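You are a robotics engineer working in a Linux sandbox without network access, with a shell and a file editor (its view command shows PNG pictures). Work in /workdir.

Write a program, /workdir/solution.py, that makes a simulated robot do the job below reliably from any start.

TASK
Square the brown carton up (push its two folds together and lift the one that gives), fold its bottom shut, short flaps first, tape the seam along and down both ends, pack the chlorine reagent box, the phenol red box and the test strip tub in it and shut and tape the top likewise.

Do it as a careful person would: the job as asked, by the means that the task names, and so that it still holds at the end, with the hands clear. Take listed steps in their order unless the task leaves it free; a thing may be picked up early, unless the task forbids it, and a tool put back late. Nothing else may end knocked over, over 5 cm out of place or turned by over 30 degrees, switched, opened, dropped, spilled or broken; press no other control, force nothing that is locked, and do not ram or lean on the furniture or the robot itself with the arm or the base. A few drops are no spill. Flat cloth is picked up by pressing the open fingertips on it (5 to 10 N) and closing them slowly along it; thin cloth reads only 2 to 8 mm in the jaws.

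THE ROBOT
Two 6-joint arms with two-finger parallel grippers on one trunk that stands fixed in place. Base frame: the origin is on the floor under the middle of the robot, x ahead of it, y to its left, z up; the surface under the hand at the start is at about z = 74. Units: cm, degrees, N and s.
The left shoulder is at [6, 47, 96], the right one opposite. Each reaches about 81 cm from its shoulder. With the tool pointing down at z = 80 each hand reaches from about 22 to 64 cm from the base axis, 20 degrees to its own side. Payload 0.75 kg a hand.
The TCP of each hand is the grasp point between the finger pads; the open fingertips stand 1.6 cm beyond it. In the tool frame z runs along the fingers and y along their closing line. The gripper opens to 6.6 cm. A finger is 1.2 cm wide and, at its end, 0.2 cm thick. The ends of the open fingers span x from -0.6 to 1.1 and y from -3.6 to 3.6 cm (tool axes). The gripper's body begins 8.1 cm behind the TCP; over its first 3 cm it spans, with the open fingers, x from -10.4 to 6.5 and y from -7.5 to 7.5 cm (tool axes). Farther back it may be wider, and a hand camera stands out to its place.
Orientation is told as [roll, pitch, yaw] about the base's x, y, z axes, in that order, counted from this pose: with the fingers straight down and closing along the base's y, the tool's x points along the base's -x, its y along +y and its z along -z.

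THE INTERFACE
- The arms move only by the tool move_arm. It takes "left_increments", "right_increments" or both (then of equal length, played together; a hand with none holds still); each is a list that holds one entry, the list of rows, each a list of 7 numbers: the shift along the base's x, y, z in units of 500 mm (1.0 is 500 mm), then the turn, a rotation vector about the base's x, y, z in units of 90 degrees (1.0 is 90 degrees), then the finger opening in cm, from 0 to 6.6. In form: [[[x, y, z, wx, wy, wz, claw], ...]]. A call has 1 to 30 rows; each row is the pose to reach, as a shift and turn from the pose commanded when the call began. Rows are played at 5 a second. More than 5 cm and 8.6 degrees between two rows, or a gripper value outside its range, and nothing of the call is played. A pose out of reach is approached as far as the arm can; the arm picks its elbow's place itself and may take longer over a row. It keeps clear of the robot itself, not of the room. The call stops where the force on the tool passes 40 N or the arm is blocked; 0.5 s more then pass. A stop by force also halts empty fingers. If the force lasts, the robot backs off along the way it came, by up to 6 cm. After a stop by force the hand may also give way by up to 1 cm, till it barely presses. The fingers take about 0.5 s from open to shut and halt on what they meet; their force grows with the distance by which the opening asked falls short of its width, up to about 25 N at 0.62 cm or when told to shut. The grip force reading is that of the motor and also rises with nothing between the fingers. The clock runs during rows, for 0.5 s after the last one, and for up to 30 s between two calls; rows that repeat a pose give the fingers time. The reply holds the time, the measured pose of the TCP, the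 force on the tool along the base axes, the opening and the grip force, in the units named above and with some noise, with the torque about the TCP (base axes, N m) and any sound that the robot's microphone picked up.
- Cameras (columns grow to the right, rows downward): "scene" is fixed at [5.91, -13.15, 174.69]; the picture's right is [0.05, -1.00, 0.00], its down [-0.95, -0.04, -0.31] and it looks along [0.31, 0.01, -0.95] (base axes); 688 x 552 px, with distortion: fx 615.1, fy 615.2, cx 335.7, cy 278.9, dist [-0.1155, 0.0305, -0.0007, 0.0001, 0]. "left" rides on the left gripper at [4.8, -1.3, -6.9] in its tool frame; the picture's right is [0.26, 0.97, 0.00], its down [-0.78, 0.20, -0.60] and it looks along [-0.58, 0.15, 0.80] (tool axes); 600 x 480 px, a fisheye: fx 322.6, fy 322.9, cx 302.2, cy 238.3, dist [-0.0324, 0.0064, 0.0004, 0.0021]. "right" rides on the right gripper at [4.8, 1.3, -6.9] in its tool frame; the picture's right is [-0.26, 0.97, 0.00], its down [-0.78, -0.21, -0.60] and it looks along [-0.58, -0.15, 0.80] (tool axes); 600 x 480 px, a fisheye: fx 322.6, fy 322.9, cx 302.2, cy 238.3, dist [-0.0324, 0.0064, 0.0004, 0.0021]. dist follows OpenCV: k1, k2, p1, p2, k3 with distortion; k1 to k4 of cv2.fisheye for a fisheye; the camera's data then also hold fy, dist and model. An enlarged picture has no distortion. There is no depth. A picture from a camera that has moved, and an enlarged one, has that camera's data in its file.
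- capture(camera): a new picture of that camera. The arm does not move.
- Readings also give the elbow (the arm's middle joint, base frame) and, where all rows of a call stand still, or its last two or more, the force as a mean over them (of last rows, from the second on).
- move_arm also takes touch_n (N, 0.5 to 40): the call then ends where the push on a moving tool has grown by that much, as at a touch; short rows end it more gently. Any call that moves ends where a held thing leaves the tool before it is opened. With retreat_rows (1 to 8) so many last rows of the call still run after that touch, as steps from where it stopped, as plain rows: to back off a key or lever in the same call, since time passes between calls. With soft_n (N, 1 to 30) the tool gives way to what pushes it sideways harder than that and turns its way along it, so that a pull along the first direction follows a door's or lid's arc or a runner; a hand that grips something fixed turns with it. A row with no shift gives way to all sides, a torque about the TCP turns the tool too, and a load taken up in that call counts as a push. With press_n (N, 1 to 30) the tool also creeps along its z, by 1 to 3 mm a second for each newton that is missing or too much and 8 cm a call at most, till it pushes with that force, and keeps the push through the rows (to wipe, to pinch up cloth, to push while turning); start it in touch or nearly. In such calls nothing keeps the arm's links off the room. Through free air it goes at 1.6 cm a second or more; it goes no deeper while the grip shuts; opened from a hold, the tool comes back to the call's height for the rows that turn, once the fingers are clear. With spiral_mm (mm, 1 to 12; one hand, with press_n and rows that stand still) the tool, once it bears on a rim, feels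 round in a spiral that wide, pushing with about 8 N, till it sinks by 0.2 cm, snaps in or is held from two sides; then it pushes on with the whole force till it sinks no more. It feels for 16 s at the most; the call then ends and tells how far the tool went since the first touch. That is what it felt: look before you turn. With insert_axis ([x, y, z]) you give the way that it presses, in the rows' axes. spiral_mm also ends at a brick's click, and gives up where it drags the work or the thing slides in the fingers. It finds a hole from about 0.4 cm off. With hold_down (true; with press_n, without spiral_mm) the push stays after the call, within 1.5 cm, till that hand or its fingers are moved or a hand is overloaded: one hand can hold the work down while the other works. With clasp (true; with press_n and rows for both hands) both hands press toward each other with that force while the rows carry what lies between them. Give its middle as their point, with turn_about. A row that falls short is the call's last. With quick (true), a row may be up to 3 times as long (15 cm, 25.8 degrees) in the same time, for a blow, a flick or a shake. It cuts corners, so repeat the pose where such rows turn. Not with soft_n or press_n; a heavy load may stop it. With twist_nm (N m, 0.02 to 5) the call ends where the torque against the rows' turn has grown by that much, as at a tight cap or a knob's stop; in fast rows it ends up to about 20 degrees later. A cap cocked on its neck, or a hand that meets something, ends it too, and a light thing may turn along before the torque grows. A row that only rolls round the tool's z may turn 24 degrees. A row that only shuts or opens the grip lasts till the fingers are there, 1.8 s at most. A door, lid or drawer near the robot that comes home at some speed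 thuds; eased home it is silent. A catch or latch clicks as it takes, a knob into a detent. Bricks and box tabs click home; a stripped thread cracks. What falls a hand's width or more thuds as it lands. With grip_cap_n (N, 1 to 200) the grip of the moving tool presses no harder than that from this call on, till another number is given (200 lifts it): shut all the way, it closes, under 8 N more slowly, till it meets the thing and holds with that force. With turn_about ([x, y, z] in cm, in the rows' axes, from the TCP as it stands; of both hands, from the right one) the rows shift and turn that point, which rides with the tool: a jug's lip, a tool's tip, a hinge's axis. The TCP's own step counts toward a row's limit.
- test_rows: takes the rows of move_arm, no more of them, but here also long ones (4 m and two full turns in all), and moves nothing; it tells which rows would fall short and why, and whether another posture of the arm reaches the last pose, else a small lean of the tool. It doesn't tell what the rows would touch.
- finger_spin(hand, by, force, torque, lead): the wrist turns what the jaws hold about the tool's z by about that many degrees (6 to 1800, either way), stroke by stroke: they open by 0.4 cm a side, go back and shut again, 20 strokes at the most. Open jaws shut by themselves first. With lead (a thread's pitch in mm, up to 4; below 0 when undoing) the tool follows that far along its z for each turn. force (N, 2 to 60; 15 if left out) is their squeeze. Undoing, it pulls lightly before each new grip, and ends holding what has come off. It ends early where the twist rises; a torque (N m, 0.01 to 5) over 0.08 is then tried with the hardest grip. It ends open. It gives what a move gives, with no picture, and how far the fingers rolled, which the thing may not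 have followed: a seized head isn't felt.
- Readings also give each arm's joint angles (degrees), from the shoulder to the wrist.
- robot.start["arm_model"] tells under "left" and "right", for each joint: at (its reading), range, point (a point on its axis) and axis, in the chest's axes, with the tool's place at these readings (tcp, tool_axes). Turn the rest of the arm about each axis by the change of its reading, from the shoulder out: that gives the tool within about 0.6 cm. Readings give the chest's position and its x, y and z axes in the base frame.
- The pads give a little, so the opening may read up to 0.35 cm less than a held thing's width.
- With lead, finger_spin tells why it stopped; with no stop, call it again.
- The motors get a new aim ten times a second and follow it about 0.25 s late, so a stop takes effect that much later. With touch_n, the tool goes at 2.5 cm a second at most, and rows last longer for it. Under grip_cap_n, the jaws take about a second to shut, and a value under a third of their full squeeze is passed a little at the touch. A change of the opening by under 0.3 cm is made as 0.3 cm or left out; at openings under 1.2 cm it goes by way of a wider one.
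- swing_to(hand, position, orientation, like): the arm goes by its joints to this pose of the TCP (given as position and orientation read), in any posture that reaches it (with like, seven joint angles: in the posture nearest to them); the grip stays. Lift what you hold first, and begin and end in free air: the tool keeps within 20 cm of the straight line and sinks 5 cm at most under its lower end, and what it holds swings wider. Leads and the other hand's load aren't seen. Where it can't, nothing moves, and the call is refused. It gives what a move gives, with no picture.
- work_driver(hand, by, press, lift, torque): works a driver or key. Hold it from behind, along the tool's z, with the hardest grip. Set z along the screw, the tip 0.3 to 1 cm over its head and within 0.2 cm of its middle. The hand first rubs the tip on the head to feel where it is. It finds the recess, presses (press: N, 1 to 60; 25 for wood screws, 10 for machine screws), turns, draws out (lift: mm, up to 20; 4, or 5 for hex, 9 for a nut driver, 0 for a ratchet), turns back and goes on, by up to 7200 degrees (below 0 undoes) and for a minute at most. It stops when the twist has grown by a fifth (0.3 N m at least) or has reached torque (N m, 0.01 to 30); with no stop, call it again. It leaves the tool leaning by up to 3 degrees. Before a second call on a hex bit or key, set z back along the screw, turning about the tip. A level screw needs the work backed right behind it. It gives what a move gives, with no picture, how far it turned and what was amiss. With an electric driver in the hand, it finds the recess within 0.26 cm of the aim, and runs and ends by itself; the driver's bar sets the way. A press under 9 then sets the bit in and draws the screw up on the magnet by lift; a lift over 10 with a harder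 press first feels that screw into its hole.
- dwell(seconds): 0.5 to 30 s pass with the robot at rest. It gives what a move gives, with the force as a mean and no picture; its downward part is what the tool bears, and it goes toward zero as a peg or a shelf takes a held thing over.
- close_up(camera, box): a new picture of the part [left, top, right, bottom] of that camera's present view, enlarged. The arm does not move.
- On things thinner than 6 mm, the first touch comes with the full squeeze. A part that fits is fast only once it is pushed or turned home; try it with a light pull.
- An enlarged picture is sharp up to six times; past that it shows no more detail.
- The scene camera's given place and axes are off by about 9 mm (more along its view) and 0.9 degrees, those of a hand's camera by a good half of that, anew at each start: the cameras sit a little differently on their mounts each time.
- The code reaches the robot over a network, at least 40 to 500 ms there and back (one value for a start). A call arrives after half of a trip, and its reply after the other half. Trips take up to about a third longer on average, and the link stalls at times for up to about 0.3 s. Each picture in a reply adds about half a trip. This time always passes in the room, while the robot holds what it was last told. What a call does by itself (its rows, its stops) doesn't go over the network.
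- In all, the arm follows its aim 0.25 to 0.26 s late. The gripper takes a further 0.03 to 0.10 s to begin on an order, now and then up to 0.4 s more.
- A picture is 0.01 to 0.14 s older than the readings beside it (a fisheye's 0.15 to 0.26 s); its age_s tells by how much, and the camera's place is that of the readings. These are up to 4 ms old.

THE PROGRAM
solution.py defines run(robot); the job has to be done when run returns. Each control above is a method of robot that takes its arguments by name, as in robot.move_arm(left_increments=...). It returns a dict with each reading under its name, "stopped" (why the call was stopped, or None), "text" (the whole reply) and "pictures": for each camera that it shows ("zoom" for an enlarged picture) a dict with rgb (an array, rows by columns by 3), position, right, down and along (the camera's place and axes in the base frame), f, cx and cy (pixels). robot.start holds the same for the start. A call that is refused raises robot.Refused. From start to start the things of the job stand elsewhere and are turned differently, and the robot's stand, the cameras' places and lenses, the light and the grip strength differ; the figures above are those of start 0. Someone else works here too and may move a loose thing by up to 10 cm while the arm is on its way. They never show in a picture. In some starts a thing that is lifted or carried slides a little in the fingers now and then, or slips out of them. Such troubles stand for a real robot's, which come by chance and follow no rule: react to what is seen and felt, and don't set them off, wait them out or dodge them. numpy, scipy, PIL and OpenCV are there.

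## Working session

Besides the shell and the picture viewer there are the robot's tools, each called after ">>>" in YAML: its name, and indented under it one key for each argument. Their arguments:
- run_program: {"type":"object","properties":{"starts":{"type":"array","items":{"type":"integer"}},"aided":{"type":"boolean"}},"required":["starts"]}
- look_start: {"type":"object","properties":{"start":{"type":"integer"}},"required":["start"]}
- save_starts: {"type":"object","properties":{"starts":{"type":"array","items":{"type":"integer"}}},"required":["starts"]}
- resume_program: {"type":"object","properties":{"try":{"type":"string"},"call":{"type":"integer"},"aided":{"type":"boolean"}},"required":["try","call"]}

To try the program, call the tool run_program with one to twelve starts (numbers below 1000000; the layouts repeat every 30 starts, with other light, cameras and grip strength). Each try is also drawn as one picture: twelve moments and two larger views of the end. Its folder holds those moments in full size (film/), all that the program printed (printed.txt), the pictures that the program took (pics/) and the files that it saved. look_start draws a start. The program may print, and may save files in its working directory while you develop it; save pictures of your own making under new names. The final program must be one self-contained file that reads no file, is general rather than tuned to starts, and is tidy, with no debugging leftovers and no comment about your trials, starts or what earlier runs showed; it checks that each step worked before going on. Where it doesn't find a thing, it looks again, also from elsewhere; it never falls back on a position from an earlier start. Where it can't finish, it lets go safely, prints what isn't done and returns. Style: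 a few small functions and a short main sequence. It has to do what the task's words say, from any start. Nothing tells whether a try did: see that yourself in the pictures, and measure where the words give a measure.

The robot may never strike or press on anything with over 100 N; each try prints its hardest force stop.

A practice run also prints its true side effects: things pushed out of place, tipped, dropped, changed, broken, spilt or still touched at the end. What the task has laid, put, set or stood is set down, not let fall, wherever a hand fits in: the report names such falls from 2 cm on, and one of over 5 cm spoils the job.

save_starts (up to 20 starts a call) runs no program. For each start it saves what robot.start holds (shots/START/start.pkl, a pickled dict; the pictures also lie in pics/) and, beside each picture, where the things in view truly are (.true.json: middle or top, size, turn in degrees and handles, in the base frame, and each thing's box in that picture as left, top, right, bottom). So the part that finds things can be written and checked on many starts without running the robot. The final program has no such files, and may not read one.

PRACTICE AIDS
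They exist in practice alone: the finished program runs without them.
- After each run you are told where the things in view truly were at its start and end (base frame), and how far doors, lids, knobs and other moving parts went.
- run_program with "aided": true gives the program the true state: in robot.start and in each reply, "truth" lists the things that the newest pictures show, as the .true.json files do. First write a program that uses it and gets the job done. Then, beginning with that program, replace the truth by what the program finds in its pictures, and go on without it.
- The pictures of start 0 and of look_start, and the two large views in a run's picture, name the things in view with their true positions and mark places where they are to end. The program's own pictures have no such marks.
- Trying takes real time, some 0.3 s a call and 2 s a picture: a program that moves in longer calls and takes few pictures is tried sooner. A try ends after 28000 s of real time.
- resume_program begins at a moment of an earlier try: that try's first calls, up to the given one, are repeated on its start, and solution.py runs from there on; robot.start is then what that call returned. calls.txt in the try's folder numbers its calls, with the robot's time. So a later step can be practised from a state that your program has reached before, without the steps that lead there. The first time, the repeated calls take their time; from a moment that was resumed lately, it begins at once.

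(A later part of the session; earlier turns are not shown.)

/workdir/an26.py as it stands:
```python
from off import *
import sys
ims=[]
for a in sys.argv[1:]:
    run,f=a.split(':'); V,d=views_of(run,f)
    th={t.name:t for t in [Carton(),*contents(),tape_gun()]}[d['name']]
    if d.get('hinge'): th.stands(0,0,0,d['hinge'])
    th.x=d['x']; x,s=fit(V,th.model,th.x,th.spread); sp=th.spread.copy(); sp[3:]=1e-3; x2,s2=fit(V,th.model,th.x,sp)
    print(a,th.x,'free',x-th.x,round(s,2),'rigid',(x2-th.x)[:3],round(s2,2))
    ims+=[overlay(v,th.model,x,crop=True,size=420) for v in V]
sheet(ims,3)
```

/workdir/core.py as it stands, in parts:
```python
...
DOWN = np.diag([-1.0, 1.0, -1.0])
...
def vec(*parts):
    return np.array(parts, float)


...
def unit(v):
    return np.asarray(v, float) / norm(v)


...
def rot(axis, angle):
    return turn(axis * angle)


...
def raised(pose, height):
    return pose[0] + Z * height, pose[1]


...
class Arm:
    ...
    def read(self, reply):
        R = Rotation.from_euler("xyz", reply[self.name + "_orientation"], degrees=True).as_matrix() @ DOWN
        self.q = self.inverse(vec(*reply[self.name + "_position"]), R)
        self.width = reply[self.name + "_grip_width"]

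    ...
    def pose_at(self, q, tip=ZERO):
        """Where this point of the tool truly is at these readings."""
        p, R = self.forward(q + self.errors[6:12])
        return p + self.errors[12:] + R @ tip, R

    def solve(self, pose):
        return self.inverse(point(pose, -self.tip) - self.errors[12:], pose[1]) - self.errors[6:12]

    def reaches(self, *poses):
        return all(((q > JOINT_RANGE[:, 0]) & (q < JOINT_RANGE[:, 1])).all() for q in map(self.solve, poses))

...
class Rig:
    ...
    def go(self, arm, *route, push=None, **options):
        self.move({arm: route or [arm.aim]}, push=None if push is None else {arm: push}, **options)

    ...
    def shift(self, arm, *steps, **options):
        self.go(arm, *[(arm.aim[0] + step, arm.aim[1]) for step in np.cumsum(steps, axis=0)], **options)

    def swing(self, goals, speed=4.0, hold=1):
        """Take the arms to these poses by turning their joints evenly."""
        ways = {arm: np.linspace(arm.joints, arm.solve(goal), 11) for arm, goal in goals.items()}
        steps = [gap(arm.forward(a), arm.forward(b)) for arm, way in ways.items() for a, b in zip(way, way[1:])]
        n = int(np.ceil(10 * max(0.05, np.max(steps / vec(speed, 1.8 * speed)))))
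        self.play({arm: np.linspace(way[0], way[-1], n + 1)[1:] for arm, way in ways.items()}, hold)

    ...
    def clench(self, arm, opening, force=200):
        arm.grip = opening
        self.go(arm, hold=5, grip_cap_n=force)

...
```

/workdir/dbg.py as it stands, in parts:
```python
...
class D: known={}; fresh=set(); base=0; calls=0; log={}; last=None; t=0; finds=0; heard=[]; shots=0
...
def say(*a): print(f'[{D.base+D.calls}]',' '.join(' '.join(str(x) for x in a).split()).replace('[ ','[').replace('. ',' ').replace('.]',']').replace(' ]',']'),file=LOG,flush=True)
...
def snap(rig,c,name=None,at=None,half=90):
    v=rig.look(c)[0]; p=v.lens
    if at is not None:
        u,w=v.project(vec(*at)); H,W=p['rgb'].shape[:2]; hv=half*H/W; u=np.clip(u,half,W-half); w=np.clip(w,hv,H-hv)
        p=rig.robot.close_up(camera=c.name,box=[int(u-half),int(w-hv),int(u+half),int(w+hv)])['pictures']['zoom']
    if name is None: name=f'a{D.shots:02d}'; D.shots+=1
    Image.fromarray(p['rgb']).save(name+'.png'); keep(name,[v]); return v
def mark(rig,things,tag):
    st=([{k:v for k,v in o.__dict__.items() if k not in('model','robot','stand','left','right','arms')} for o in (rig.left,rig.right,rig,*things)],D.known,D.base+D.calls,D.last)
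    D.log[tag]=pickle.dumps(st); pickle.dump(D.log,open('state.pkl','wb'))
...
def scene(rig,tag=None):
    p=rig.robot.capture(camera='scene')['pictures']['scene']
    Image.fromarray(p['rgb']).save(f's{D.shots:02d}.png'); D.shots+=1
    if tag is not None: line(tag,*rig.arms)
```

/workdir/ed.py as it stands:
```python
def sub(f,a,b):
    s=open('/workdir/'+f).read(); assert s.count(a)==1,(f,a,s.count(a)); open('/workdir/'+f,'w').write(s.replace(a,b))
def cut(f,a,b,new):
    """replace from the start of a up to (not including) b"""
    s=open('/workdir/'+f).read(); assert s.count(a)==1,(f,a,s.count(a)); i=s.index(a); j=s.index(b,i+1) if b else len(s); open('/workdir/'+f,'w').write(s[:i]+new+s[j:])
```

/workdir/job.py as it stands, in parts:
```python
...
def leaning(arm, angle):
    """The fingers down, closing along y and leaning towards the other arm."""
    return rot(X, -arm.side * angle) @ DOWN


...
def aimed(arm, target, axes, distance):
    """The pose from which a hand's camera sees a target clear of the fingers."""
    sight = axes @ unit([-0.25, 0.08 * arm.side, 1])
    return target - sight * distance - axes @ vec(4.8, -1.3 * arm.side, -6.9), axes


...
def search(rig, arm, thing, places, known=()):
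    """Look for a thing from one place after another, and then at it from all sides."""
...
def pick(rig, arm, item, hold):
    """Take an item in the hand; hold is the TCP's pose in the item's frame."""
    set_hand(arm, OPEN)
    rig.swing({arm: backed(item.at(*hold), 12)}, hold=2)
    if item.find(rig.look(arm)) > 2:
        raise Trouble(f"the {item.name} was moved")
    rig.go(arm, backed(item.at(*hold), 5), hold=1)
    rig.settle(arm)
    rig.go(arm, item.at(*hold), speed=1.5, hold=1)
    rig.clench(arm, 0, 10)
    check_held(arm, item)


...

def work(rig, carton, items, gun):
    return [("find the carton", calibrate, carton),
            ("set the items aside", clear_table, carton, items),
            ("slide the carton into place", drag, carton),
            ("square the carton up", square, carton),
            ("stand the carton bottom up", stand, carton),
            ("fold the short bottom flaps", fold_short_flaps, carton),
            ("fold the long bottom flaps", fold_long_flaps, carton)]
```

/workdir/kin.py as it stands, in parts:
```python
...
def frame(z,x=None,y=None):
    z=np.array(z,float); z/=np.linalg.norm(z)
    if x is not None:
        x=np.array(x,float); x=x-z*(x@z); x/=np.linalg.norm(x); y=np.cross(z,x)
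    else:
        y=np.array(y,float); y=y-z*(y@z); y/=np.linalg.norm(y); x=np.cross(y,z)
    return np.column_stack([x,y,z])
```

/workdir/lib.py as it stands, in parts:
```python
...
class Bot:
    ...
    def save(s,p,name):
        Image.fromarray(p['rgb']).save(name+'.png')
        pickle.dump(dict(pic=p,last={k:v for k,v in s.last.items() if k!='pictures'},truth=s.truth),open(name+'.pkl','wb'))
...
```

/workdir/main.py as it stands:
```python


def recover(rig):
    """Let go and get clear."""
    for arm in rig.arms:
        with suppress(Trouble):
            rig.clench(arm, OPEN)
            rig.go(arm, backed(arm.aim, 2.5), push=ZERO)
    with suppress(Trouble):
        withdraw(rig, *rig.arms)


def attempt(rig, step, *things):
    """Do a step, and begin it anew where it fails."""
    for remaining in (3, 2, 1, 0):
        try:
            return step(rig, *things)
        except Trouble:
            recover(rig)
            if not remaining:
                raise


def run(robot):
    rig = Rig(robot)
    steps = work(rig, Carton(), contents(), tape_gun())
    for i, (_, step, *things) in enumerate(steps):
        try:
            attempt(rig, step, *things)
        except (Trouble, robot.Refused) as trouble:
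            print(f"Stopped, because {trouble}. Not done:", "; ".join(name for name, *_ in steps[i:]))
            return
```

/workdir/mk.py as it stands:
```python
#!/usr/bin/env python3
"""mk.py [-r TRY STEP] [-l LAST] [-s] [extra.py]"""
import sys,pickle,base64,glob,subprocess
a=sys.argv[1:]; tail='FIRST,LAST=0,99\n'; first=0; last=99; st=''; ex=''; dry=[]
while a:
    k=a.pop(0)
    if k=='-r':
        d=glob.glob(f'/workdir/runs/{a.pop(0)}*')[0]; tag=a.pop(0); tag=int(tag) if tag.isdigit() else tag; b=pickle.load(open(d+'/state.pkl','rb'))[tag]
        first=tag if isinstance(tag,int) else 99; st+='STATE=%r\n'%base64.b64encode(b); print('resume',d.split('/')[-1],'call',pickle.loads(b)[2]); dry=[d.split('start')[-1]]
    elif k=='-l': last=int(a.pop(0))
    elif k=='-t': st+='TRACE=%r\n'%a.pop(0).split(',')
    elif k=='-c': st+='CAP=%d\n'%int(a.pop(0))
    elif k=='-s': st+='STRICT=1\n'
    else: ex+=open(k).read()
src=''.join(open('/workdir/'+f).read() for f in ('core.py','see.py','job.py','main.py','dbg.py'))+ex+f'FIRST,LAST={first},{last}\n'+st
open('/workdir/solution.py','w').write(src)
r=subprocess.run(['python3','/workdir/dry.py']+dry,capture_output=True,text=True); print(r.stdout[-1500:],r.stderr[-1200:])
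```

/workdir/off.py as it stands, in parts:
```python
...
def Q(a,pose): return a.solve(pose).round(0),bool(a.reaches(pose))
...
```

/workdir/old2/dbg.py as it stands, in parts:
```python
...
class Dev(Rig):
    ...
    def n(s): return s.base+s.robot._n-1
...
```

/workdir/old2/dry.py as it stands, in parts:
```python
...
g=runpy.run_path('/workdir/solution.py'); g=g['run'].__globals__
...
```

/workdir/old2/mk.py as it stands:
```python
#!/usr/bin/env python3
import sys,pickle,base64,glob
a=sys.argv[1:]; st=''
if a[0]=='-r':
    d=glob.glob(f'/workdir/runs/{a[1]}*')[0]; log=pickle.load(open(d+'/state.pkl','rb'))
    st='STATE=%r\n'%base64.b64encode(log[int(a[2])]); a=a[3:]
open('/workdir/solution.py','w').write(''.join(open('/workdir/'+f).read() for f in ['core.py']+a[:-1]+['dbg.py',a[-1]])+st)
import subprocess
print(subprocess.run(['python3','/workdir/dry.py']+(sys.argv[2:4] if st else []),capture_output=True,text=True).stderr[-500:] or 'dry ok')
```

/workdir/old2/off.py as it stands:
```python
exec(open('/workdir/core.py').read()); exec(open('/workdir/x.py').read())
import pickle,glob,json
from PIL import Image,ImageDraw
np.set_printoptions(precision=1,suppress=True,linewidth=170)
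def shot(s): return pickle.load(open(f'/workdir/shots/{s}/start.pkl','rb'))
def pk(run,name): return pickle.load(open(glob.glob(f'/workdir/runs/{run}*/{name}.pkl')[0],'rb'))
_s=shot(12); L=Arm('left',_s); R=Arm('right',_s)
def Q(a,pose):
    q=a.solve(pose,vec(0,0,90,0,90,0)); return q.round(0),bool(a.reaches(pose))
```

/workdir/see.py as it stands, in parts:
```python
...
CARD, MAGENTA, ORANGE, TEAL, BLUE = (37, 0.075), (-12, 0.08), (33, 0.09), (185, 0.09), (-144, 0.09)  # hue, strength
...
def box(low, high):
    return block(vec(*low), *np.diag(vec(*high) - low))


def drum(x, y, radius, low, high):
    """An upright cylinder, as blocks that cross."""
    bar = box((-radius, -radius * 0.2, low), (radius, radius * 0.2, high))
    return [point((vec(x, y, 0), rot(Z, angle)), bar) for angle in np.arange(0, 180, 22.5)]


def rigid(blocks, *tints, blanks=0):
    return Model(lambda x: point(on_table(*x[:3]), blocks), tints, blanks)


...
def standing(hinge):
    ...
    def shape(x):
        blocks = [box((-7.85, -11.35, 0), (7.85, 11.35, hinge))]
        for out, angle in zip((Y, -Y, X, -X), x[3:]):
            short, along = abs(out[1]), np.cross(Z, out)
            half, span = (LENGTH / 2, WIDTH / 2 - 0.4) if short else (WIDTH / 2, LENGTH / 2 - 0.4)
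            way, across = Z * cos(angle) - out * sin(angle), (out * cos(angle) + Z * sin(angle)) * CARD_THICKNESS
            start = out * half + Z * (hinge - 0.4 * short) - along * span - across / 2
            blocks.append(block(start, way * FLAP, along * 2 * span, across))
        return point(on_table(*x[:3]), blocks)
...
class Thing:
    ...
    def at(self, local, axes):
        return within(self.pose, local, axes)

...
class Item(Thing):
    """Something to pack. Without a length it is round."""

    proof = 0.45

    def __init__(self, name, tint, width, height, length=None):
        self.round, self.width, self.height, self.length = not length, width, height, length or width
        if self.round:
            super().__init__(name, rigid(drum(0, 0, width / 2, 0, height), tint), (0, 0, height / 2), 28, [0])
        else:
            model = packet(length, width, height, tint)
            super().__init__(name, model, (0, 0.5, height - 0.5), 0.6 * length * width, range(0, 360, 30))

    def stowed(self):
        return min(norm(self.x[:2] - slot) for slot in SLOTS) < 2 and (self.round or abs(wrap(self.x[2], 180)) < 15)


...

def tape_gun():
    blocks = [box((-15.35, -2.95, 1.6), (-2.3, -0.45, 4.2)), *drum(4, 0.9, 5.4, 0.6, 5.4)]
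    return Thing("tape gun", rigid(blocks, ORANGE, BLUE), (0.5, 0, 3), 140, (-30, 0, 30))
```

View /workdir/v/m.jpg

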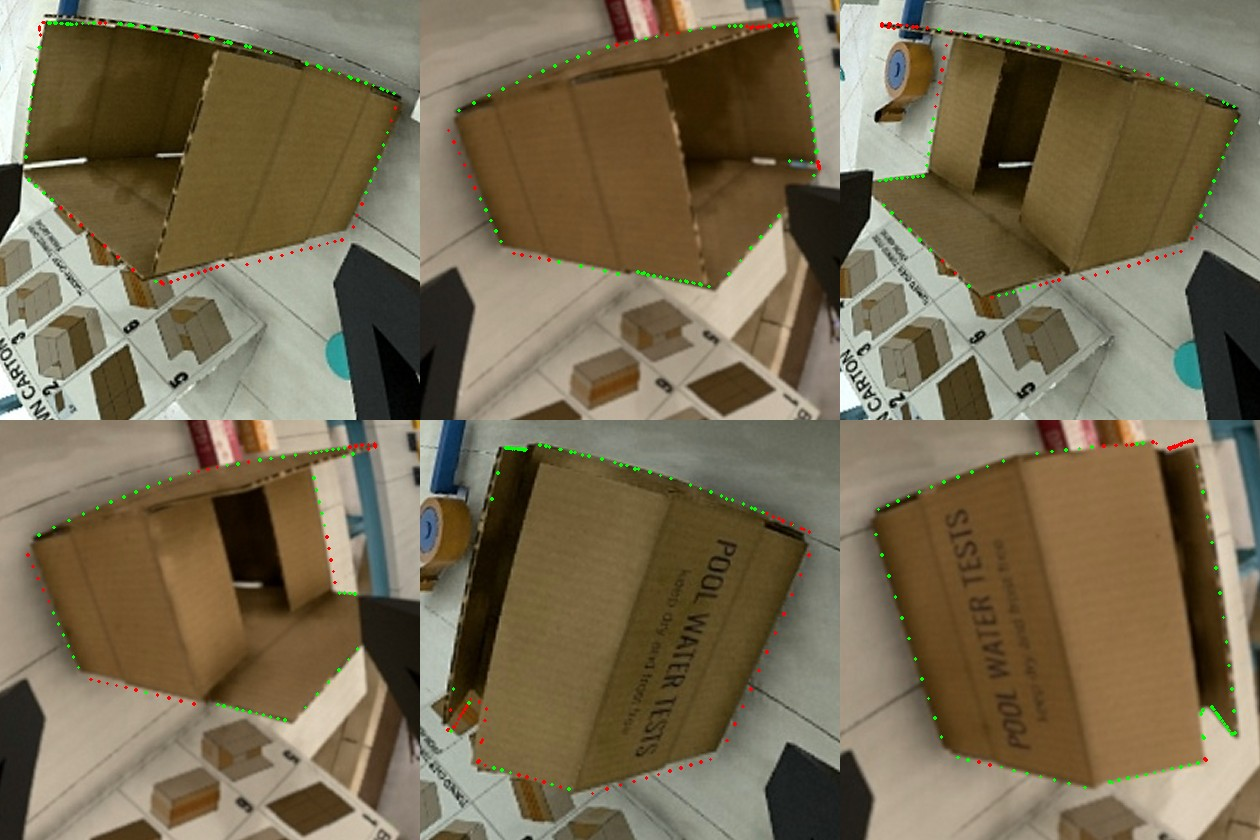

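```bash
cd /workdir && python3 - <<'E'
from ed import *
sub('see.py','''        blocks = [box((-7.85, -11.35, 0), (7.85, 11.35, hinge))]
''','''        blocks = [box((-7.75, -11.25, hinge - 10.1), (7.75, 11.25, hinge)), box((-7.8, -10.7, 0), (7.8, 10.7, hinge)),
                  box((-7.2, -11.3, 0.4), (7.2, 11.3, hinge))]
''')
E
python3 an26.py 076:f0246 076:f0260 076:f0279 076:f0293; for i in 38 39 40 41 42 43 44 45; do echo "#### e$i"; cat old2/e$i.py; done
```

```text
076:f0246 [39.  0.  0.  0.  0.  0.  0.] free [-0.19 -0.43  2.77 -1.49  5.21 -0.54  0.46] 0.8 rigid [-0.16 -0.43  2.81] 0.79
076:f0260 [38.89 -0.23  2.87 88.   88.   -0.57 -0.38] free [ 0.71 -0.38 -0.66  0.    0.    0.13 -2.53] 0.69 rigid [ 0.68 -0.41 -0.55] 0.73
076:f0279 [ 40.    -2.   -90.    88.    88.     0.36  -3.53] free [-0.11  1.05 -2.78  0.    0.   -2.95  2.27] 0.75 rigid [-0.11  1.   -2.79] 0.78
076:f0293 [ 39.95  -1.25 -92.4   88.    88.    48.    48.  ] free [-0.24  0.59 -0.57  0.   -0.47 -1.68 -2.23] 0.78 rigid [-0.21  0.6  -0.98] 0.77
#### e38
def main(b,L,R):
    M,Rz=b.mem['M']; w,u,_=Rz.T; M[1]=-1.15; retrue(b)
    b.go(L,R=rot(w,-3)@L.aim[1],hold=1); b.bear(L,-Z*18); b.line('left',L)
    b.go(R,*gP(b,14,87,10),speed=1); b.settle(R); print(b.bear(R,-w*2.5)); gl(b,'wall'); s,z=gS(b); retrue(b)
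    b.go(R,*gP(b,s,91,10),speed=0.5,hold=1); gl(b,'up'); retrue(b)
    top=93.5
    b.go(R,*gP(b,s-0.1,92.6,10),speed=0.4,push=-w*1)
    b.go(R,*gP(b,s-0.9,93.8,10),speed=0.4,push=0*Z)
    b.go(R,*gP(b,10.7,93.9,10),speed=0.4,hold=1); gl(b); b.bear(R,-Z*10); gl(b); retrue(b); top=gS(b)[1]
    b.go(R,*gP(b,7,top,10),speed=0.4,hold=1); gl(b); retrue(b)
    b.go(R,*gP(b,3,top,10),speed=0.4,hold=1); gl(b); retrue(b); b.snap('scene',at=[43,-1,92],half=70)
    b.go(L,push=0*Z); b.via(L,(L.aim[0]+Z*4,),(L.aim[0]+Z*8+u*20,)); b.look('scene'); gl(b,'left off')
    for k,le in ((-3,25),(-9,35)):
        b.go(R,*gP(b,k,top,le),speed=0.4,hold=1); gl(b); retrue(b)
    b.snap('scene',at=[36,-1,92],half=90)
#### e39
def main(b,L,R):
    M,Rz=b.mem['M']; w,u,_=Rz.T; top=93.4; b.mem['side']=7
    b.swing(L,vec(50,13,95),frame(vec(0,-1,-0.5),x=X@rot(Z,180)),hold=1); b.snap('left'); b.snap('left',at=[47.9,-1,89],half=70); b.swing(L,vec(38,16,104),DOWN)
    b.go(R,*gP(b,-9,top,48),speed=0.6,hold=1); gl(b); retrue(b)
    Q=Rz@rot(X,-7)@DOWN
    b.swing(L,M+w*2+u*12+Z*26,Q); b.go(L,M+w*2+u*4.5+Z*22,Q,2.0); b.settle(L)
    b.bear(L,-Z*12); b.line('left',L)
    b.go(R,*gP(b,-11.2,top,48),speed=0.4,hold=1,push=-Z*6); gl(b); retrue(b)
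    for a in (30,60,90):
        n=-w*sin(a)+Z*cos(a)
        b.go(R,*gP(b,-11.3-1.6*sin(a),top-1.6+1.6*cos(a),48),speed=0.4,hold=1,push=-n*4); gl(b,str(a))
    print(b.bear(R,w*4)); gl(b); retrue(b); s,z=gS(b)
    for z in (89,86):
        b.go(R,*gP(b,s,z,48),speed=0.4,hold=1); gl(b); retrue(b)
    b.snap('scene',at=[25,-1,90],half=70)
    b.go(R,*gP(b,s-1,86,48),speed=0.5,push=0*Z); gl(b)
    b.go(R,*gP(b,s-3,89,40),speed=1,hold=1); gl(b)
    b.go(R,*gP(b,s-2,100,30),speed=2,hold=1); gl(b)
    b.go(R,*gP(b,0,102,10,-25),speed=2,hold=1); gl(b)
    b.go(L,push=0*Z); b.via(L,(L.aim[0]+Z*4,),(L.aim[0]+Z*8+u*20,)); b.look('scene'); gl(b,'left off')
    b.snap('scene',at=[25,-1,90],half=57); b.snap('scene',at=[36,-1,90],half=120)
#### e40
def main(b,L,R):
    M,Rz=b.mem['M']; w,u,_=Rz.T; M[1]=-1.45
    b.go(R,*gP(b,-11.5,93.7,48),speed=0.4,hold=1,push=0*Z); gl(b)
    b.go(R,*gP(b,-13,93.3,47),speed=0.4,hold=1); gl(b); retrue(b)
    b.go(R,*gP(b,-14,91.3,46),speed=0.4,hold=1); gl(b); retrue(b)
    print(b.bear(R,w*5,most=2.5)); gl(b); retrue(b); s,z=gS(b)
    for z in (89,87,85.5):
        b.go(R,*gP(b,s,z,45),speed=0.4,hold=1); gl(b); retrue(b)
    b.snap('right')
    b.go(R,*gP(b,s-1,85.5,44),speed=0.5,push=0*Z); gl(b)
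    b.go(R,*gP(b,s-3,88,40),speed=1,hold=1); gl(b)
    b.go(R,*gP(b,s-2,100,30),speed=2,hold=1); gl(b)
    b.go(R,*gP(b,0,102,10,-25),speed=2,hold=1); gl(b)
    b.go(L,push=0*Z); b.via(L,(L.aim[0]+Z*4,),(L.aim[0]+Z*8+u*20,)); b.look('scene'); gl(b,'left off')
    b.snap('scene',at=[25,-1,90],half=57)
    b.swing(L,vec(51,13,93),frame(vec(-0.2,-1,-0.5),x=X+Z*0.5),hold=1); b.snap('left'); b.snap('left',at=[47.9,-1,89],half=70)
#### e41
def main(b,L,R):
    M,Rz=b.mem['M']; w,u,_=Rz.T; b.mem['side']=0; ears(b)
    b.go(R,*gP(b,0,102,3,-25),hold=1); b.go(R,hold=5,grip_cap_n=12); b.go(R,hold=5,grip_cap_n=200); retrue(b)
    Q=Rz@rot(Z,180)@DOWN
    b.swing(L,M-w*8+u*12+Z*26,Q); b.go(L,M-w*8+Z*23,Q,OPEN); b.settle(L); b.bear(L,-Z*18); b.line('left',L)
    b.go(R,*gP(b,9,97,10,-8),speed=2); b.go(R,*gP(b,9,95,10),hold=1); b.settle(R); retrue(b)
    for f,le in ((1.5,10),(3,10),(5,10),(8,10),(8,-10),(8,-18)):
        b.go(R,*gP(b,9,94.2,le),speed=1,push=0*Z); b.settle(R); b.bear(R,-Z*f); z=gS(b)[1]
        b.go(R,*gP(b,4.5,z,le),speed=0.4,hold=1); gl(b,f'top f{f} lean{le}'); b.go(R,*gP(b,4.5,94.2,le),push=0*Z)
    retrue(b)
    for f,le in ((8,10),):
        b.go(R,*gP(b,14.5,95,le),speed=1.5); b.go(R,*gP(b,14,86,le),speed=1.5); b.settle(R); retrue(b); b.bear(R,-w*2); s=gS(b)[0]
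        b.play({R:R.rows_to()*4,L:L.rows_to()*4},push={R:-w*f,L:w*(f-3)-Z*18},hold=1); gl(b); retrue(b); b.line('',L)
        b.go(R,*gP(b,s,91,le),speed=0.4,hold=1); gl(b,f'wall f{f} lean{le}'); retrue(b)
        b.play({R:R.rows_to()*4,L:L.rows_to()*4},push={R:0*w,L:-Z*18},hold=1); b.go(R,*gP(b,14.5,91,le))
#### e42
def main(b,L,R):
    M,Rz=b.mem['M']; w,u,_=Rz.T; b.mem['side']=5; ears(b); M[1]=-1.8
    b.go(R,*gP(b,4.5,96,5),push=0*Z)
    b.go(L,push=0*Z); b.via(L,(L.aim[0]+Z*4,),(L.aim[0]+Z*8+u*22,))
    for le,s0 in ((60,9.5),(72,9.5),(84,9.5),(93,9.5),(-20,-4),(-28,-4)):
        b.go(R,*gP(b,s0,96,le),speed=2); b.settle(R); retrue(b); b.go(R,*gP(b,s0,94.2,le),speed=1);  b.bear(R,-Z*3); z=gS(b)[1]; gl(b,'on')
        b.go(R,*gP(b,s0-5.5,z,le),speed=0.4,hold=1); gl(b,f'top lean{le}'); b.go(R,*gP(b,s0-5.5,96,le),push=0*Z)
    b.go(R,*gP(b,0,102,3,-25),hold=1); gl(b)
    b.swing(L,vec(40,6,104),frame(vec(1,-0.7,-0.35),x=Z),hold=1); b.snap('left'); t=[t for t in b.truth if 'leaflet' in t['name']]; print(t)
    for dy in (-9,9): b.snap('left',at=np.array(t[0]['centre'])+Y*dy,half=110)
#### e43
def main(b,L,R):
    M,Rz=b.mem['M']; w,u,_=Rz.T; b.mem['side']=4; ears(b); M[1]=-1.8
    gG(b,4.9,95.5,-5,push=0*Z); gG(b,14.5,95.5,12); retrue(b)
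    for f in (4,6,8):
        gG(b,14,86.5,8); b.settle(R); retrue(b); gG(b,14,86.5,8); b.settle(R); b.bear(R,-w*2); s=gS(b)[0]; gl(b,'touch')
        b.play({R:R.rows_to()*4,L:L.rows_to()*4},push={R:-w*f,L:w*(f-3)-Z*18},hold=1); retrue(b)
        gG(b,s,86.5,8,hold=2); gl(b,'on'); retrue(b); b.line('',L)
        gG(b,s,91,8,speed=0.4,hold=1); gl(b,f'wall f{f}'); retrue(b)
        b.play({R:R.rows_to()*4,L:L.rows_to()*4},push={R:0*w,L:-Z*18},hold=1); gG(b,14.5,91,8)
    gG(b,14.5,97,15); gG(b,5,100,15,-25,speed=2); gl(b); lookfar(b)
#### e44
def main(b,L,R):
    rng=np.random.default_rng(1); b.look('scene'); C,Rz=b.cpose(); F=C-Rz[:,1]*7.5
    park={L:vec(30,42,108),R:vec(28,-50,108)}
    for a in b.arms: b.swing(a,park[a],DOWN)
    b.snap('scene','s')
    for a in b.arms:
        k=0
        for t in range(3000):
            z=unit(vec(rng.uniform(-0.5,1.2),-a.side*rng.uniform(-0.5,1.8),-1))
            p,Q=lookpose(a,F+rng.normal(0,3,3)*[1,1,0],z,rng.uniform(-150,150),rng.uniform(24,42))
            if p[2]<86 or p[0]>48 or p[0]<20 or not pathok(a,p,Q): continue
            b.swing(a,p,Q,hold=2,speed=4); b.snap(a.name,f'{a.name}{k:02d}'); k+=1
            if k==14: break
        for p in (park[a],park[a]-Z*8):
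            if pathok(a,p,DOWN): b.swing(a,p,DOWN); break
        else: print('no park'); b.shift(a,Y*a.side*20)
#### e45
def main(b,L,R):
    M,Rz=b.mem['M']; w,u,_=Rz.T; M[1]=-1.45; ears(b)
    b.bear(L,-Z*18); b.line('L',L)
    gG(b,-11.5,93.7,48,speed=0.4,hold=1,push=0*Z); gG(b,-13,93.3,47,speed=0.4); gG(b,-14,91.0,46,speed=0.4,hold=1); gl(b); retrue(b)
    for f in (7,10):
        gG(b,-13.6,90.8,45,speed=0.6,hold=1); b.settle(R); retrue(b); gG(b,-13.0,90.8,45,hold=1); retrue(b)
        s=-13
        b.play({R:R.rows_to()*5,L:L.rows_to()*5},push={R:w*f,L:-w*(f-4)-Z*18},hold=1); gl(b,f'on {f}'); retrue(b); b.line('',L)
        for z in (88,85.5):
            gG(b,s,z,44,speed=0.4,hold=1); gl(b); retrue(b)
        b.play({R:R.rows_to()*5,L:L.rows_to()*5},push={R:0*w,L:-Z*18},hold=1); gG(b,-14.5,86,44,hold=1); gl(b,'off')
    gG(b,-15,89,40); gG(b,-14,100,30,speed=2); gG(b,0,102,10,-25,speed=2,hold=1); gl(b)
    b.go(L,push=0*Z); b.via(L,(L.aim[0]+Z*4,),(L.aim[0]+Z*8+u*20,))
    b.swing(L,vec(20,12,98),frame(vec(0.3,-1,-0.7),x=-X),hold=1); b.snap('left'); b.snap('left',at=[25.3,-1.5,89],half=80)
```

```bash
cd /workdir && for r in 052 053 054 055 056 057 058 059 060 061 062 063; do echo "## $r $(ls runs/${r}_*/ | tr '\n' ' ' | cut -c1-150)"; head -2 runs/${r}_*/printed.txt | cut -c1-120; done; cat old2/e35.py old2/e36.py old2/e37.py
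```

```text
## 052 calls.txt film film.png pics printed.txt solution.py state.pkl 
Traceback (most recent call last):
## 053 a00.pkl a00.png calls.txt film film.png pics printed.txt solution.py state.pkl 
[{'name': 'blue tape gun', 'centre': [43.6, -31.9, 113.5], 'size': [30.7, 12.5, 5.8], 'yaw': -29.0, 'tilt': 83, 'foot_to
## 054 calls.txt film film.png pics printed.txt solution.py state.pkl 
[6] STOP stopped in row 3 (right hand): the force on the tool passed its limit at 40 N (the readings are from after the 
[7] STOP stopped in row 4 (right hand): the force on the tool passed its limit at 50 N (the readings are from after the 
## 055 a00.pkl a00.png calls.txt film film.png pics printed.txt solution.py state.pkl 
[214] hang c[-2.5  1.6  9.2] h[-1.3  0.1 -0.2] pitch 83 side 9 w2.17 F[ 3. -1. -8.] e[0.1 0.1 0. ] tilt82
[216] level c[-8.7  1.4  5.1] h[-0.9 -0.4 -0.1] pitch 33 side 11 w2.17 F[ 0. -1. -1.] e[-0.1  0.  -0.2] tilt122
## 056 a00.pkl a00.png a01.pkl a01.png a02.pkl a02.png a03.pkl a03.png calls.txt film film.png pics printed.txt solution.py state.pkl 
True
[242] wall ro[13.1 -0.1 86.7] R[48.7 -1.2 110.3] e[0.18 -0.13 -0.3 ] F[17 8 -5] w2.17 C[36.7, 6.5, 86.6] y-180 t90 W=88 
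## 057 a00.pkl a00.png a01.pkl a01.png calls.txt film film.png pics printed.txt solution.py state.pkl 
[239]  tip[-23.1  -2.6   2.2] pitch 6 inplane 2 true roller [50.5 -1.1 87.1] tilt 90
[242] left L[28.6 -1.2 93.6] e[0.02 0.17 0 ] F[5 -10 13] C[36.7, 6.6, 86.6] y-180 t90 W=88 bb=90 fb=89 ft=2 lb=90 rb=90
## 058 calls.txt film film.png pics printed.txt solution.py state.pkl 
Traceback (most recent call last):
## 059 a00.pkl a00.png a01.pkl a01.png a02.pkl a02.png a03.pkl a03.png a04.pkl a04.png calls.txt film film.png pics printed.txt solution.py state.pkl 
[278] ro[-9.7 -0.2 92.7] R[13.1 -3.6 110.3] e[-0.25 0.02 -0.35] F[1 6 5] w2.22 C[36.7, 6.6, 86.6] y-180 t90 W=88 bb=90 f
[279]  tip[-22.1  -0.1   2.5] pitch 7 inplane 8 true roller [27.6 -1.8 93.6] tilt 91
## 060 a00.pkl a00.png a01.pkl a01.png a02.pkl a02.png a03.pkl a03.png calls.txt film film.png pics printed.txt solution.py state.pkl 
[288] ro[-11.8 -0.1 93.4] R[10.8 -3.8 110.6] e[-0.08 0.12 -0.09] F[2 6 -6] w2.17 C[36.7, 6.3, 86.6] y-180 t90 W=88 bb=90
[289] ro[-13.5 -0.1 92.6] R[9.7 -3.8 110.2] e[-0.02 0.16 -0.34] F[2 8 -6] w2.17 C[36.7, 6.3, 86.6] y-180 t90 W=88 bb=90 
## 061 calls.txt film film.png pics printed.txt solution.py state.pkl 
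[315]  tip[-23.4  -4.2   2.6] pitch 7 inplane -3 true roller [ 37.6 -23.8 100.5] tilt 94
[325] left L[28.3 -1.5 93.6] e[-0.27 0.05 -0 ] F[1 -5 23] C[36.7, 5.9, 86.6] y-179 t90 W=88 bb=90 bt=5 fb=90 ft=-4 lb=90
## 062 a00.pkl a00.png calls.txt film film.png pics printed.txt solution.py state.pkl 
[367]  tip[-22.   -2.3   4.9] pitch 13 inplane 2 true roller [45.6 -0.6 97.2] tilt 90
[370] on ['365:snap'] ro[ 9.3 -0.1 93.4] F[0. 1. 2.] w2.17
## 063 a00.pkl a00.png calls.txt film film.png pics printed.txt solution.py state.pkl 
[364]  tip[-23.4  -2.3   3.6] pitch 9 inplane 3 true roller [52.  -1.8 95.6] tilt 92
[366]  tip[-23.3  -2.6   3.9] pitch 10 inplane 2 true roller [49.9 -1.5 86.6] tilt 92
def main(b,L,R):
    b.shift(L,Z*4); b.swing(L,vec(45,22,104),rot(Z,-115)@DOWN); b.go(L,[53,17,92]); b.snap('left',at=[48,-1,88],half=130); others(b)
def main(b,L,R):
    P={L:vec(48,36,75.6),R:vec(50,-36,75.6)}
    P[L]=vec(53,30,75.6)
    both(b,lambda a:(P[a]+Z*20,DOWN),speed=3); both(b,lambda a:(P[a]+Z*1,DOWN),speed=3)
    for dz in (0.5,1,1.5,2,2.5): both(b,lambda a:(P[a]-Z*dz,DOWN),hold=2)
    for d,ax,an in [((1.2,0,0),X,0),((-1.2,0,0),X,0),((0,1.2,0),X,0),((0,-1.2,0),X,0),((0,0,0),X,5),((0,0,0),X,-5),((0,0,0),Y,5),((0,0,0),Y,-5),((0,0,0),Z,4),((0,0,0),Z,-4),((0,0,0),Z,0)]:
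        both(b,lambda a:(P[a]-Z*2.5+d,rot(ax,an)@DOWN),hold=3)
    both(b,lambda a:(P[a]+Z*10,DOWN),hold=2)
    for k,(p,Q) in enumerate([((40,20,95),rot(X,-40)@DOWN),((30,10,100),rot(X,-80)@DOWN),((45,30,105),rot(Y,-50)@DOWN),((30,40,90),rot(Z,-60)@DOWN),((35,15,88),rot(Z,50)@DOWN)]):
        m=np.diag([1,-1,1.])
        both(b,lambda a:(vec(*p),Q) if a is L else (m@p,m@Q@m),speed=3,hold=3)
def main(b,L,R):
    b.swing(L,vec(30,20,108),DOWN)
    takegun2(b); gfit(b,'hang')
    b.swing(R,vec(48,-32,112),gunR(-X,0)@rot(Y,90)@GT,speed=2,hold=2); gfit(b,'level')
    for f in (12,8,6): b.go(R,hold=5,grip_cap_n=f); gfit(b,f'cap{f}')
    b.go(R,hold=5,grip_cap_n=200); retrue(b); R.load_at=b.mem['ro'][0]*0.35
    M,Rz=vec(36.55,-1.3,74),rot(Z,0.5); w,u,_=Rz.T; b.mem['M']=M,Rz
    Q=Rz@rot(Z,180)@DOWN
    b.swing(L,M-w*8+u*8+Z*27,Q); b.go(L,M-w*8+Z*25,Q,OPEN); b.settle(L)
    b.go(L,M-w*8+Z*20,speed=1,hold=1,push=-Z*12); b.line('',L)
    b.bear(L,-Z*18); b.line('bear',L)
    b.go(R,*gP(b,14.5,90,10,-14),speed=2); b.go(R,*gP(b,14.5,87,10),hold=1); b.settle(R); retrue(b); b.snap('right')
```

```bash
cd /workdir && cat runs/055*/printed.txt | cut -c1-170; cat runs/057*/printed.txt | cut -c1-130; echo; cat runs/063*/printed.txt | cut -c1-110; python3 - <<'E'
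from PIL import Image
import json,glob
fs=['runs/055_start12/a00.png','runs/057_start12/a00.png','runs/060_start12/a00.png','runs/063_start12/a00.png']
ims=[Image.open(f).convert('RGB').resize((480,384)) for f in fs]
im=Image.open('runs/057_start12/film.png'); print(im.size)
ims.append(im.crop((70,600,570,1000)).resize((480,384))); ims.append(Image.open('runs/059_start12/film.png').crop((70,600,570,1000)).resize((480,384)))
W=Image.new('RGB',(1440,768))
for i,m in enumerate(ims): W.paste(m,(i%3*480,i//3*384))
W.save('v/m.jpg',quality=90)
E
```

```text
[214] hang c[-2.5  1.6  9.2] h[-1.3  0.1 -0.2] pitch 83 side 9 w2.17 F[ 3. -1. -8.] e[0.1 0.1 0. ] tilt82
[216] level c[-8.7  1.4  5.1] h[-0.9 -0.4 -0.1] pitch 33 side 11 w2.17 F[ 0. -1. -1.] e[-0.1  0.  -0.2] tilt122
[218] cap12 c[-9.4  1.7  0.8] h[-0.2 -0.4  0.1] pitch 5 side 13 w2.19 F[-0. -1. -1.] e[-0.1  0.  -0.1] tilt94
[220] cap8 c[-9.5  1.6  0.9] h[-0.2 -0.4  0.1] pitch 5 side 12 w2.19 F[-5.  1. -3.] e[ 0.   0.1 -0.2] tilt94
[222] cap6 c[-9.4  1.7  0.9] h[-0.3 -0.4  0.1] pitch 5 side 13 w2.19 F[-6.  1. -3.] e[ 0.   0.  -0.2] tilt95
[224]  tip[-23.6  -2.2   2.2] pitch 5 inplane 1 true roller [ 45.3 -29.9  88.2] tilt 95
[229] L[28.6 -1.3 93.8] e[0.04 0.08 -0.17] F[2 -5 16] C[36.7, 6.6, 86.6] y-180 t90 W=88 bb=88 bt=1 fb=81 ft=1 lb=90 rb=90
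[231] bear L[28.6 -1.3 93.7] e[0.04 0.05 -0 ] F[-0 0 22] C[36.7, 6.6, 86.6] y-180 t90 W=88 bb=90 bt=1 fb=84 ft=1 lb=90 rb=90
[237]  tip[-23.4  -2.    2.4] pitch 6 inplane 2 true roller [51.1 -1.  86.9] tilt 90
[239]  tip[-23.1  -2.6   2.2] pitch 6 inplane 2 true roller [50.5 -1.1 87.1] tilt 90
[242] left L[28.6 -1.2 93.6] e[0.02 0.17 0 ] F[5 -10 13] C[36.7, 6.6, 86.6] y-180 t90 W=88 bb=90 fb=89 ft=2 lb=90 rb=90
True
[247] wall ro[12.5 -0.1 86.5] R[48.8 -0.9 109.9] e[0.2 0.06 -0.49] F[17 9 -6] w2.17 C[36.7, 6.7, 86.6] y-180 t90 W=88 bb=90 fb=90 
[248]  tip[-23.1  -2.3   2.4] pitch 7 inplane 3 true roller [49.3 -0.9 86.5] tilt 89
[249] up ro[12.6 -0.1 90.8] R[48.8 -0.8 114.1] e[0.22 -0.02 -0.2 ] F[4 2 -9] w2.17 C[36.7, 6.7, 86.6] y-180 t90 W=88 bb=90 fb=90 f
[250]  tip[-23.3  -2.1   2.2] pitch 6 inplane 3 true roller [49.4 -1.3 90.7] tilt 89
[253] ro[10.4 -0 93.6] R[46.7 -0.9 117.1] e[0.08 0.04 -0.25] F[15 9 -1] w2.17 C[36.7, 6.7, 86.6] y-180 t90 W=88 bb=90 fb=90 ft=2 l
[255] ro[10.4 -0.1 93.5] R[46.5 -0.9 117 ] e[-0.08 0.03 0 ] F[10 5 7] w2.17 C[36.7, 6.7, 86.6] y-180 t90 W=88 bb=90 fb=90 ft=2 lb=
[256]  tip[-23.3  -1.9   2.2] pitch 6 inplane 4 true roller [47.1 -1.2 93.6] tilt 89
[257] ['heard: rip'] ro[7.6 -0.5 93.5] R[43.2 -1.2 116.9] e[0.24 -0.29 -0.08] F[10 4 7] w2.17 C[36.7, 6.7, 86.6] y-180 t90 W=88 bb
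[258]  tip[-23.2  -2.3   2.2] pitch 6 inplane 3 true roller [43.8 -1.5 93.6] tilt 89
[259] ['heard: rip, rip'] ro[3.6 -0.3 93.5] R[39.2 -1.1 116.9] e[0.31 -0.17 -0.08] F[8 6 5] w2.17 C[36.7, 6.7, 86.6] y-180 t90 W=8
[260]  tip[-23.2  -2.    2.2] pitch 6 inplane 4 true roller [40.5 -1.5 93.5] tilt 89
[265] left off ro[3.9 -0.4 93.5] R[39.2 -1.1 116.9] e[0.26 -0.17 -0.07] F[8 5 5] w2.17 C[36.7, 6.7, 86.6] y-180 t90 W=88 bb=90 fb=
[267] ro[-2.7 -0.5 93.1] R[27.4 -1.1 115.6] e[0.38 -0.16 -0.43] F[6 5 5] w2.17 C[36.7, 6.7, 86.6] y-180 t90 W=88 bb=90 fb=90 ft=2 
[268]  tip[-22.7  -1.8   2.7] pitch 8 inplane 4 true roller [33.8 -1.1 93.6] tilt 89
[269] ['heard: rip, rip, rip'] ro[-9 -0.5 93 ] R[17.7 -0.9 113.7] e[0.24 0.01 -0.47] F[5 6 4] w2.17 C[36.7, 6.7, 86.6] y-180 t90 W
[270]  tip[-22.3  -1.3   2.8] pitch 8 inplane 5 true roller [27.8 -1.5 93.6] tilt 88

[364]  tip[-23.4  -2.3   3.6] pitch 9 inplane 3 true roller [52.  -1.8 95.6] tilt 92
[366]  tip[-23.3  -2.6   3.9] pitch 10 inplane 2 true roller [49.9 -1.5 86.6] tilt 92
[371] touch ['363:snap'] ro[12.8 -0.3 86. ] F[17.  8. -5.] w2.17
[373]  tip[-23.3  -2.1   3.8] pitch 10 inplane 3 true roller [49.5 -1.9 86. ] tilt 92
[374] on  ro[12.6 -0.2 86.3] F[-6. -4. -6.] w2.19
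[375]  tip[-23.3  -1.7   4.1] pitch 10 inplane 4 true roller [49.6 -1.6 86.2] tilt 92
[375] L[28.3 -1.5 93.6] e[-0.26 0.02 -0.01] F[1 -5 23] C[36.7, 5.9, 86.6] y-179 t90 W=88 bb=90 fb=90 ft=-4 lb=
[376] wall f4  ro[12.6  0.  90.5] F[ 7.  3. -9.] w2.19
[377]  tip[-23.4  -1.6   3.7] pitch 9 inplane 4 true roller [49.4 -2.  90.5] tilt 91
[384]  tip[-23.4  -2.    4. ] pitch 10 inplane 3 true roller [50.3 -1.4 86.8] tilt 93
[389] touch  ro[13. -0. 86.] F[17.  8. -6.] w2.17
[391]  tip[-23.4  -1.4   4. ] pitch 10 inplane 5 true roller [49.4 -1.5 86. ] tilt 93
[392] on  ro[12.3  0.4 86.5] F[-6. -6. -5.] w2.22
[393]  tip[-23.4  -1.    3.9] pitch 10 inplane 6 true roller [49.3 -1.4 86.5] tilt 92
[393] L[28.3 -1.5 93.6] e[-0.25 0.03 -0.01] F[-6 7 19] C[36.7, 5.9, 86.6] y-179 t90 W=88 bb=90 fb=90 ft=-4 lb=
[394] wall f6  ro[12.2  0.4 90.6] F[  8.   2. -10.] w2.24
[395]  tip[-23.6  -0.3   3.7] pitch 9 inplane 7 true roller [49.5 -1.6 90.5] tilt 93
[402]  tip[-23.5  -2.    4.2] pitch 11 inplane 3 true roller [49.4 -1.4 86.6] tilt 94
[408] touch  ro[13.  -0.1 86.1] F[16.  7. -5.] w2.17
[410]  tip[-23.6  -0.5   3.6] pitch 9 inplane 7 true roller [49.3 -1.9 86.1] tilt 91
[411] on  ro[11.1  0.4 86.2] F[-3. -3. -3.] w2.36
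[412]  tip[-23.7   1.2   3.1] pitch 8 inplane 11 true roller [49.3 -1.7 86.1] tilt 91
[412] L[28.3 -1.5 93.6] e[-0.22 0.02 -0.04] F[-2 -6 24] C[36.7, 5.8, 86.6] y-179 t90 W=88 bb=90 fb=90 ft=-4 lb
[413] wall f8 ['413:rip, rip'] ro[11.4  0.5 90.9] F[15.  5. -7.] w2.43
[414]  tip[-23.9   2.9   3.1] pitch 8 inplane 15 true roller [49.6 -1.2 90.6] tilt 92
[418]  ['418:snap'] ro[  4.9 -24.9 100. ] F[11.  1. -2.] w2.17
(1280, 1000)
```

View /workdir/v/m.jpg

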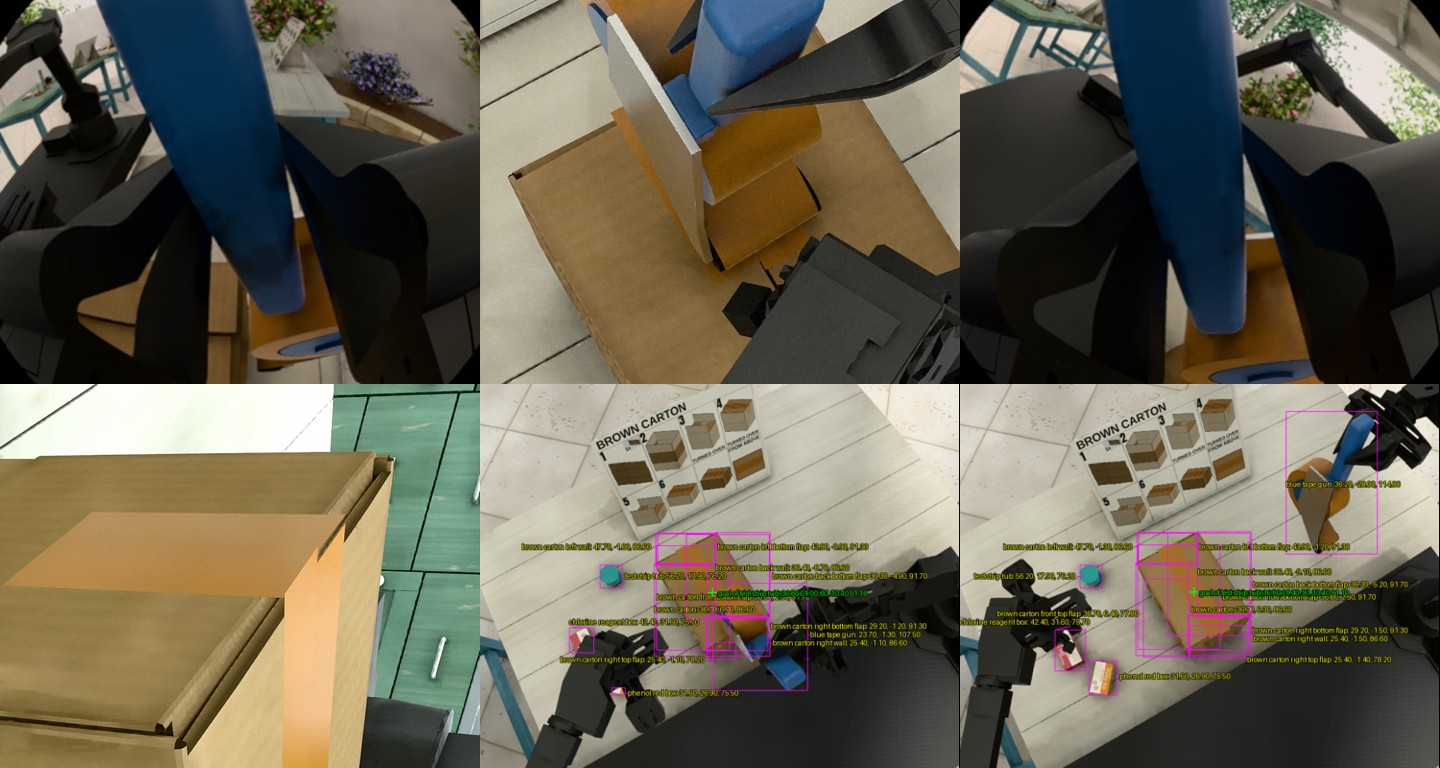

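```bash
cd /workdir && python3 - <<'E'
from ed import *
cut('see.py','def tape_gun():',None,'''class Gun(Thing):
    """The tape gun. It lies on its plate, its nose towards x."""

    width, squeeze = 2.3, 200

    def __init__(self):
        blocks = [box((-15.35, -2.95, 1.6), (-2.3, -0.45, 4.2)), *drum(4, 0.9, 5.4, 0.6, 5.4)]
        super().__init__("tape gun", rigid(blocks, ORANGE, BLUE), (0.5, 0, 3), 140, (-30, 0, 30))
''')
sub('see.py','    proof = 0.45\n','    proof, squeeze = 0.45, 10\n')
sub('job.py','rig.clench(arm, 0, 10)','rig.clench(arm, 0, item.squeeze)')
for f in ('main.py','dbg.py','an26.py'): sub(f,'tape_gun()','Gun()')
sub('job.py','def work(','''# ---------------------------------------------------------------- taping

GUN_AREA = [(40, -52), (46, -62), (34, -42)]
HANDLE, ROLLER, NOSE = vec(-4.9, -1.7, 2.9), vec(13.75, -4.65, 3), vec(15, -4, 0)  # in the gun's frame
UPRIGHT = np.column_stack([-Z, X, -Y])  # the gun's axes at work


def handle_hold(pitch, skew=0, along=0, deep=0.7):
    """The TCP's pose in the gun's frame."""
    axes = rot(Z, skew) @ rot(Y, -pitch) @ DOWN
    return HANDLE + X * along + axes[:, 2] * deep, axes


def gun_arc(gun, angles):
    """The poses of the hand as it tips the gun up on its nose."""
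    place, axes = handle_hold(10)
    return [gun.at(NOSE + rot(Y, angle) @ (place - NOSE), rot(Y, angle / 3) @ axes) for angle in angles]


def work(''')
E
cat >> dbg.py <<'E'
def gtrue(rig,tag=''):
    """hold parameters from the truth"""
    arm=rig.right; g=D.known['blue tape gun']; p,R=arm.pose_at(arm.q); off=getattr(D,'gauge',vec(-0.7,-0.1,0))
    c=R.T@(vec(*g['centre'])+off-p); h=R.T@(vec(*g['handles'][0])+off-p)
    d=unit(c-h); n=unit(np.cross(d,Y)); n=n if n[2]<0 else -n
    x=rot(n,-11)@d; y=np.cross(n,x); G=np.column_stack([x,y,n]); tcp=vec(0,0,2.9)-G.T@c
    say(tag,f"pitch {np.degrees(np.arcsin(G[2,0])):.1f} skew {-np.degrees(np.arcsin(G[1,0])):.1f} tcp",(tcp-HANDLE).round(1),'roller',(p+R@(c+G@(ROLLER-Z*2.9))).round(1),f"w{arm.width} tilt{g['tilt']}",'' if 'blue tape gun' in D.fresh else 'STALE',D.heard[:] or ''); D.heard.clear()
    return tcp,G.T
E
cat > x1.py <<'E'
def extra(rig,carton,items,gun):
    L,R=rig.arms
    search(rig,R,gun,GUN_AREA)
    pick(rig,R,gun,handle_hold(10)); scene(rig); gtrue(rig,'held')
    rig.go(R,*gun_arc(gun,range(10,61,10)),speed=1.5,hold=1); scene(rig); gtrue(rig,'arc')
    R.load,R.load_at=Z*4.4,vec(-7,1,3)
    rig.shift(R,Z*8,hold=2); scene(rig); gtrue(rig,'up')
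    show=vec(36,-30,108),rot(Y,-9)@UPRIGHT@handle_hold(25)[1]
    rig.swing({R:show},speed=2.5,hold=3); scene(rig); gtrue(rig,'show')
    for f in (14,10):
        rig.clench(R,0,f); rig.clench(R,0,200); scene(rig); gtrue(rig,f'cap{f}')
    mark(rig,D.things,'show')
    T=vec(36,-30,100); k=0
    for ax,d in ((leaning(L,60),40),(rot(Z,35)@leaning(L,70),36),(rot(Z,50)@leaning(L,55),34),(rot(Z,35)@leaning(L,90),36)):
        p=aimed(L,T,ax,d); say(L.solve(p).round(),p[0].round())
        if L.reaches(p):
            rig.swing({L:raised(p,0)},hold=2); snap(rig,L)
    snap(rig,R)
E
python3 mk.py -r 076_start12 7 -s -c 90 x1.py; python3 - <<'E'
from off import *
exec(open('/workdir/job.py').read())
T=vec(36,-30,100)
for ax,d in ((leaning(L,60),40),(rot(Z,35)@leaning(L,70),36),(rot(Z,50)@leaning(L,55),34),(rot(Z,35)@leaning(L,90),36)):
    p=aimed(L,T,ax,d); print(Q(L,p),p[0])
E
```

```text
resume 076_start12 call 293
12 dry ['[293] == end t=0']
 
(array([53., 11., 73., 43., 51., 39.]), True) [ 31.13  -3.37 117.45]
(array([ 88.,  15.,  86., -70.,  33., 169.]), True) [ 18.04 -11.16 110.95]
(array([ 90.,  49.,  11., -40.,  80., 133.]), False) [ 18.08 -19.43 116.  ]
(array([  91.,   23.,  108., -132.,   52., -124.]), True) [ 16.79  -9.37 101.49]
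```

```bash
cd /workdir && python3 - <<'E'
from ed import *
sub('x1.py','((leaning(L,60),40),(rot(Z,35)@leaning(L,70),36),(rot(Z,50)@leaning(L,55),34),(rot(Z,35)@leaning(L,90),36))','((leaning(L,65),55),(leaning(L,60),40),(rot(Z,20)@leaning(L,70),40))')
E
python3 mk.py -r 076_start12 7 -s -c 90 x1.py
```

```text
resume 076_start12 call 293
12 dry ['[293] == end t=0']
 
```

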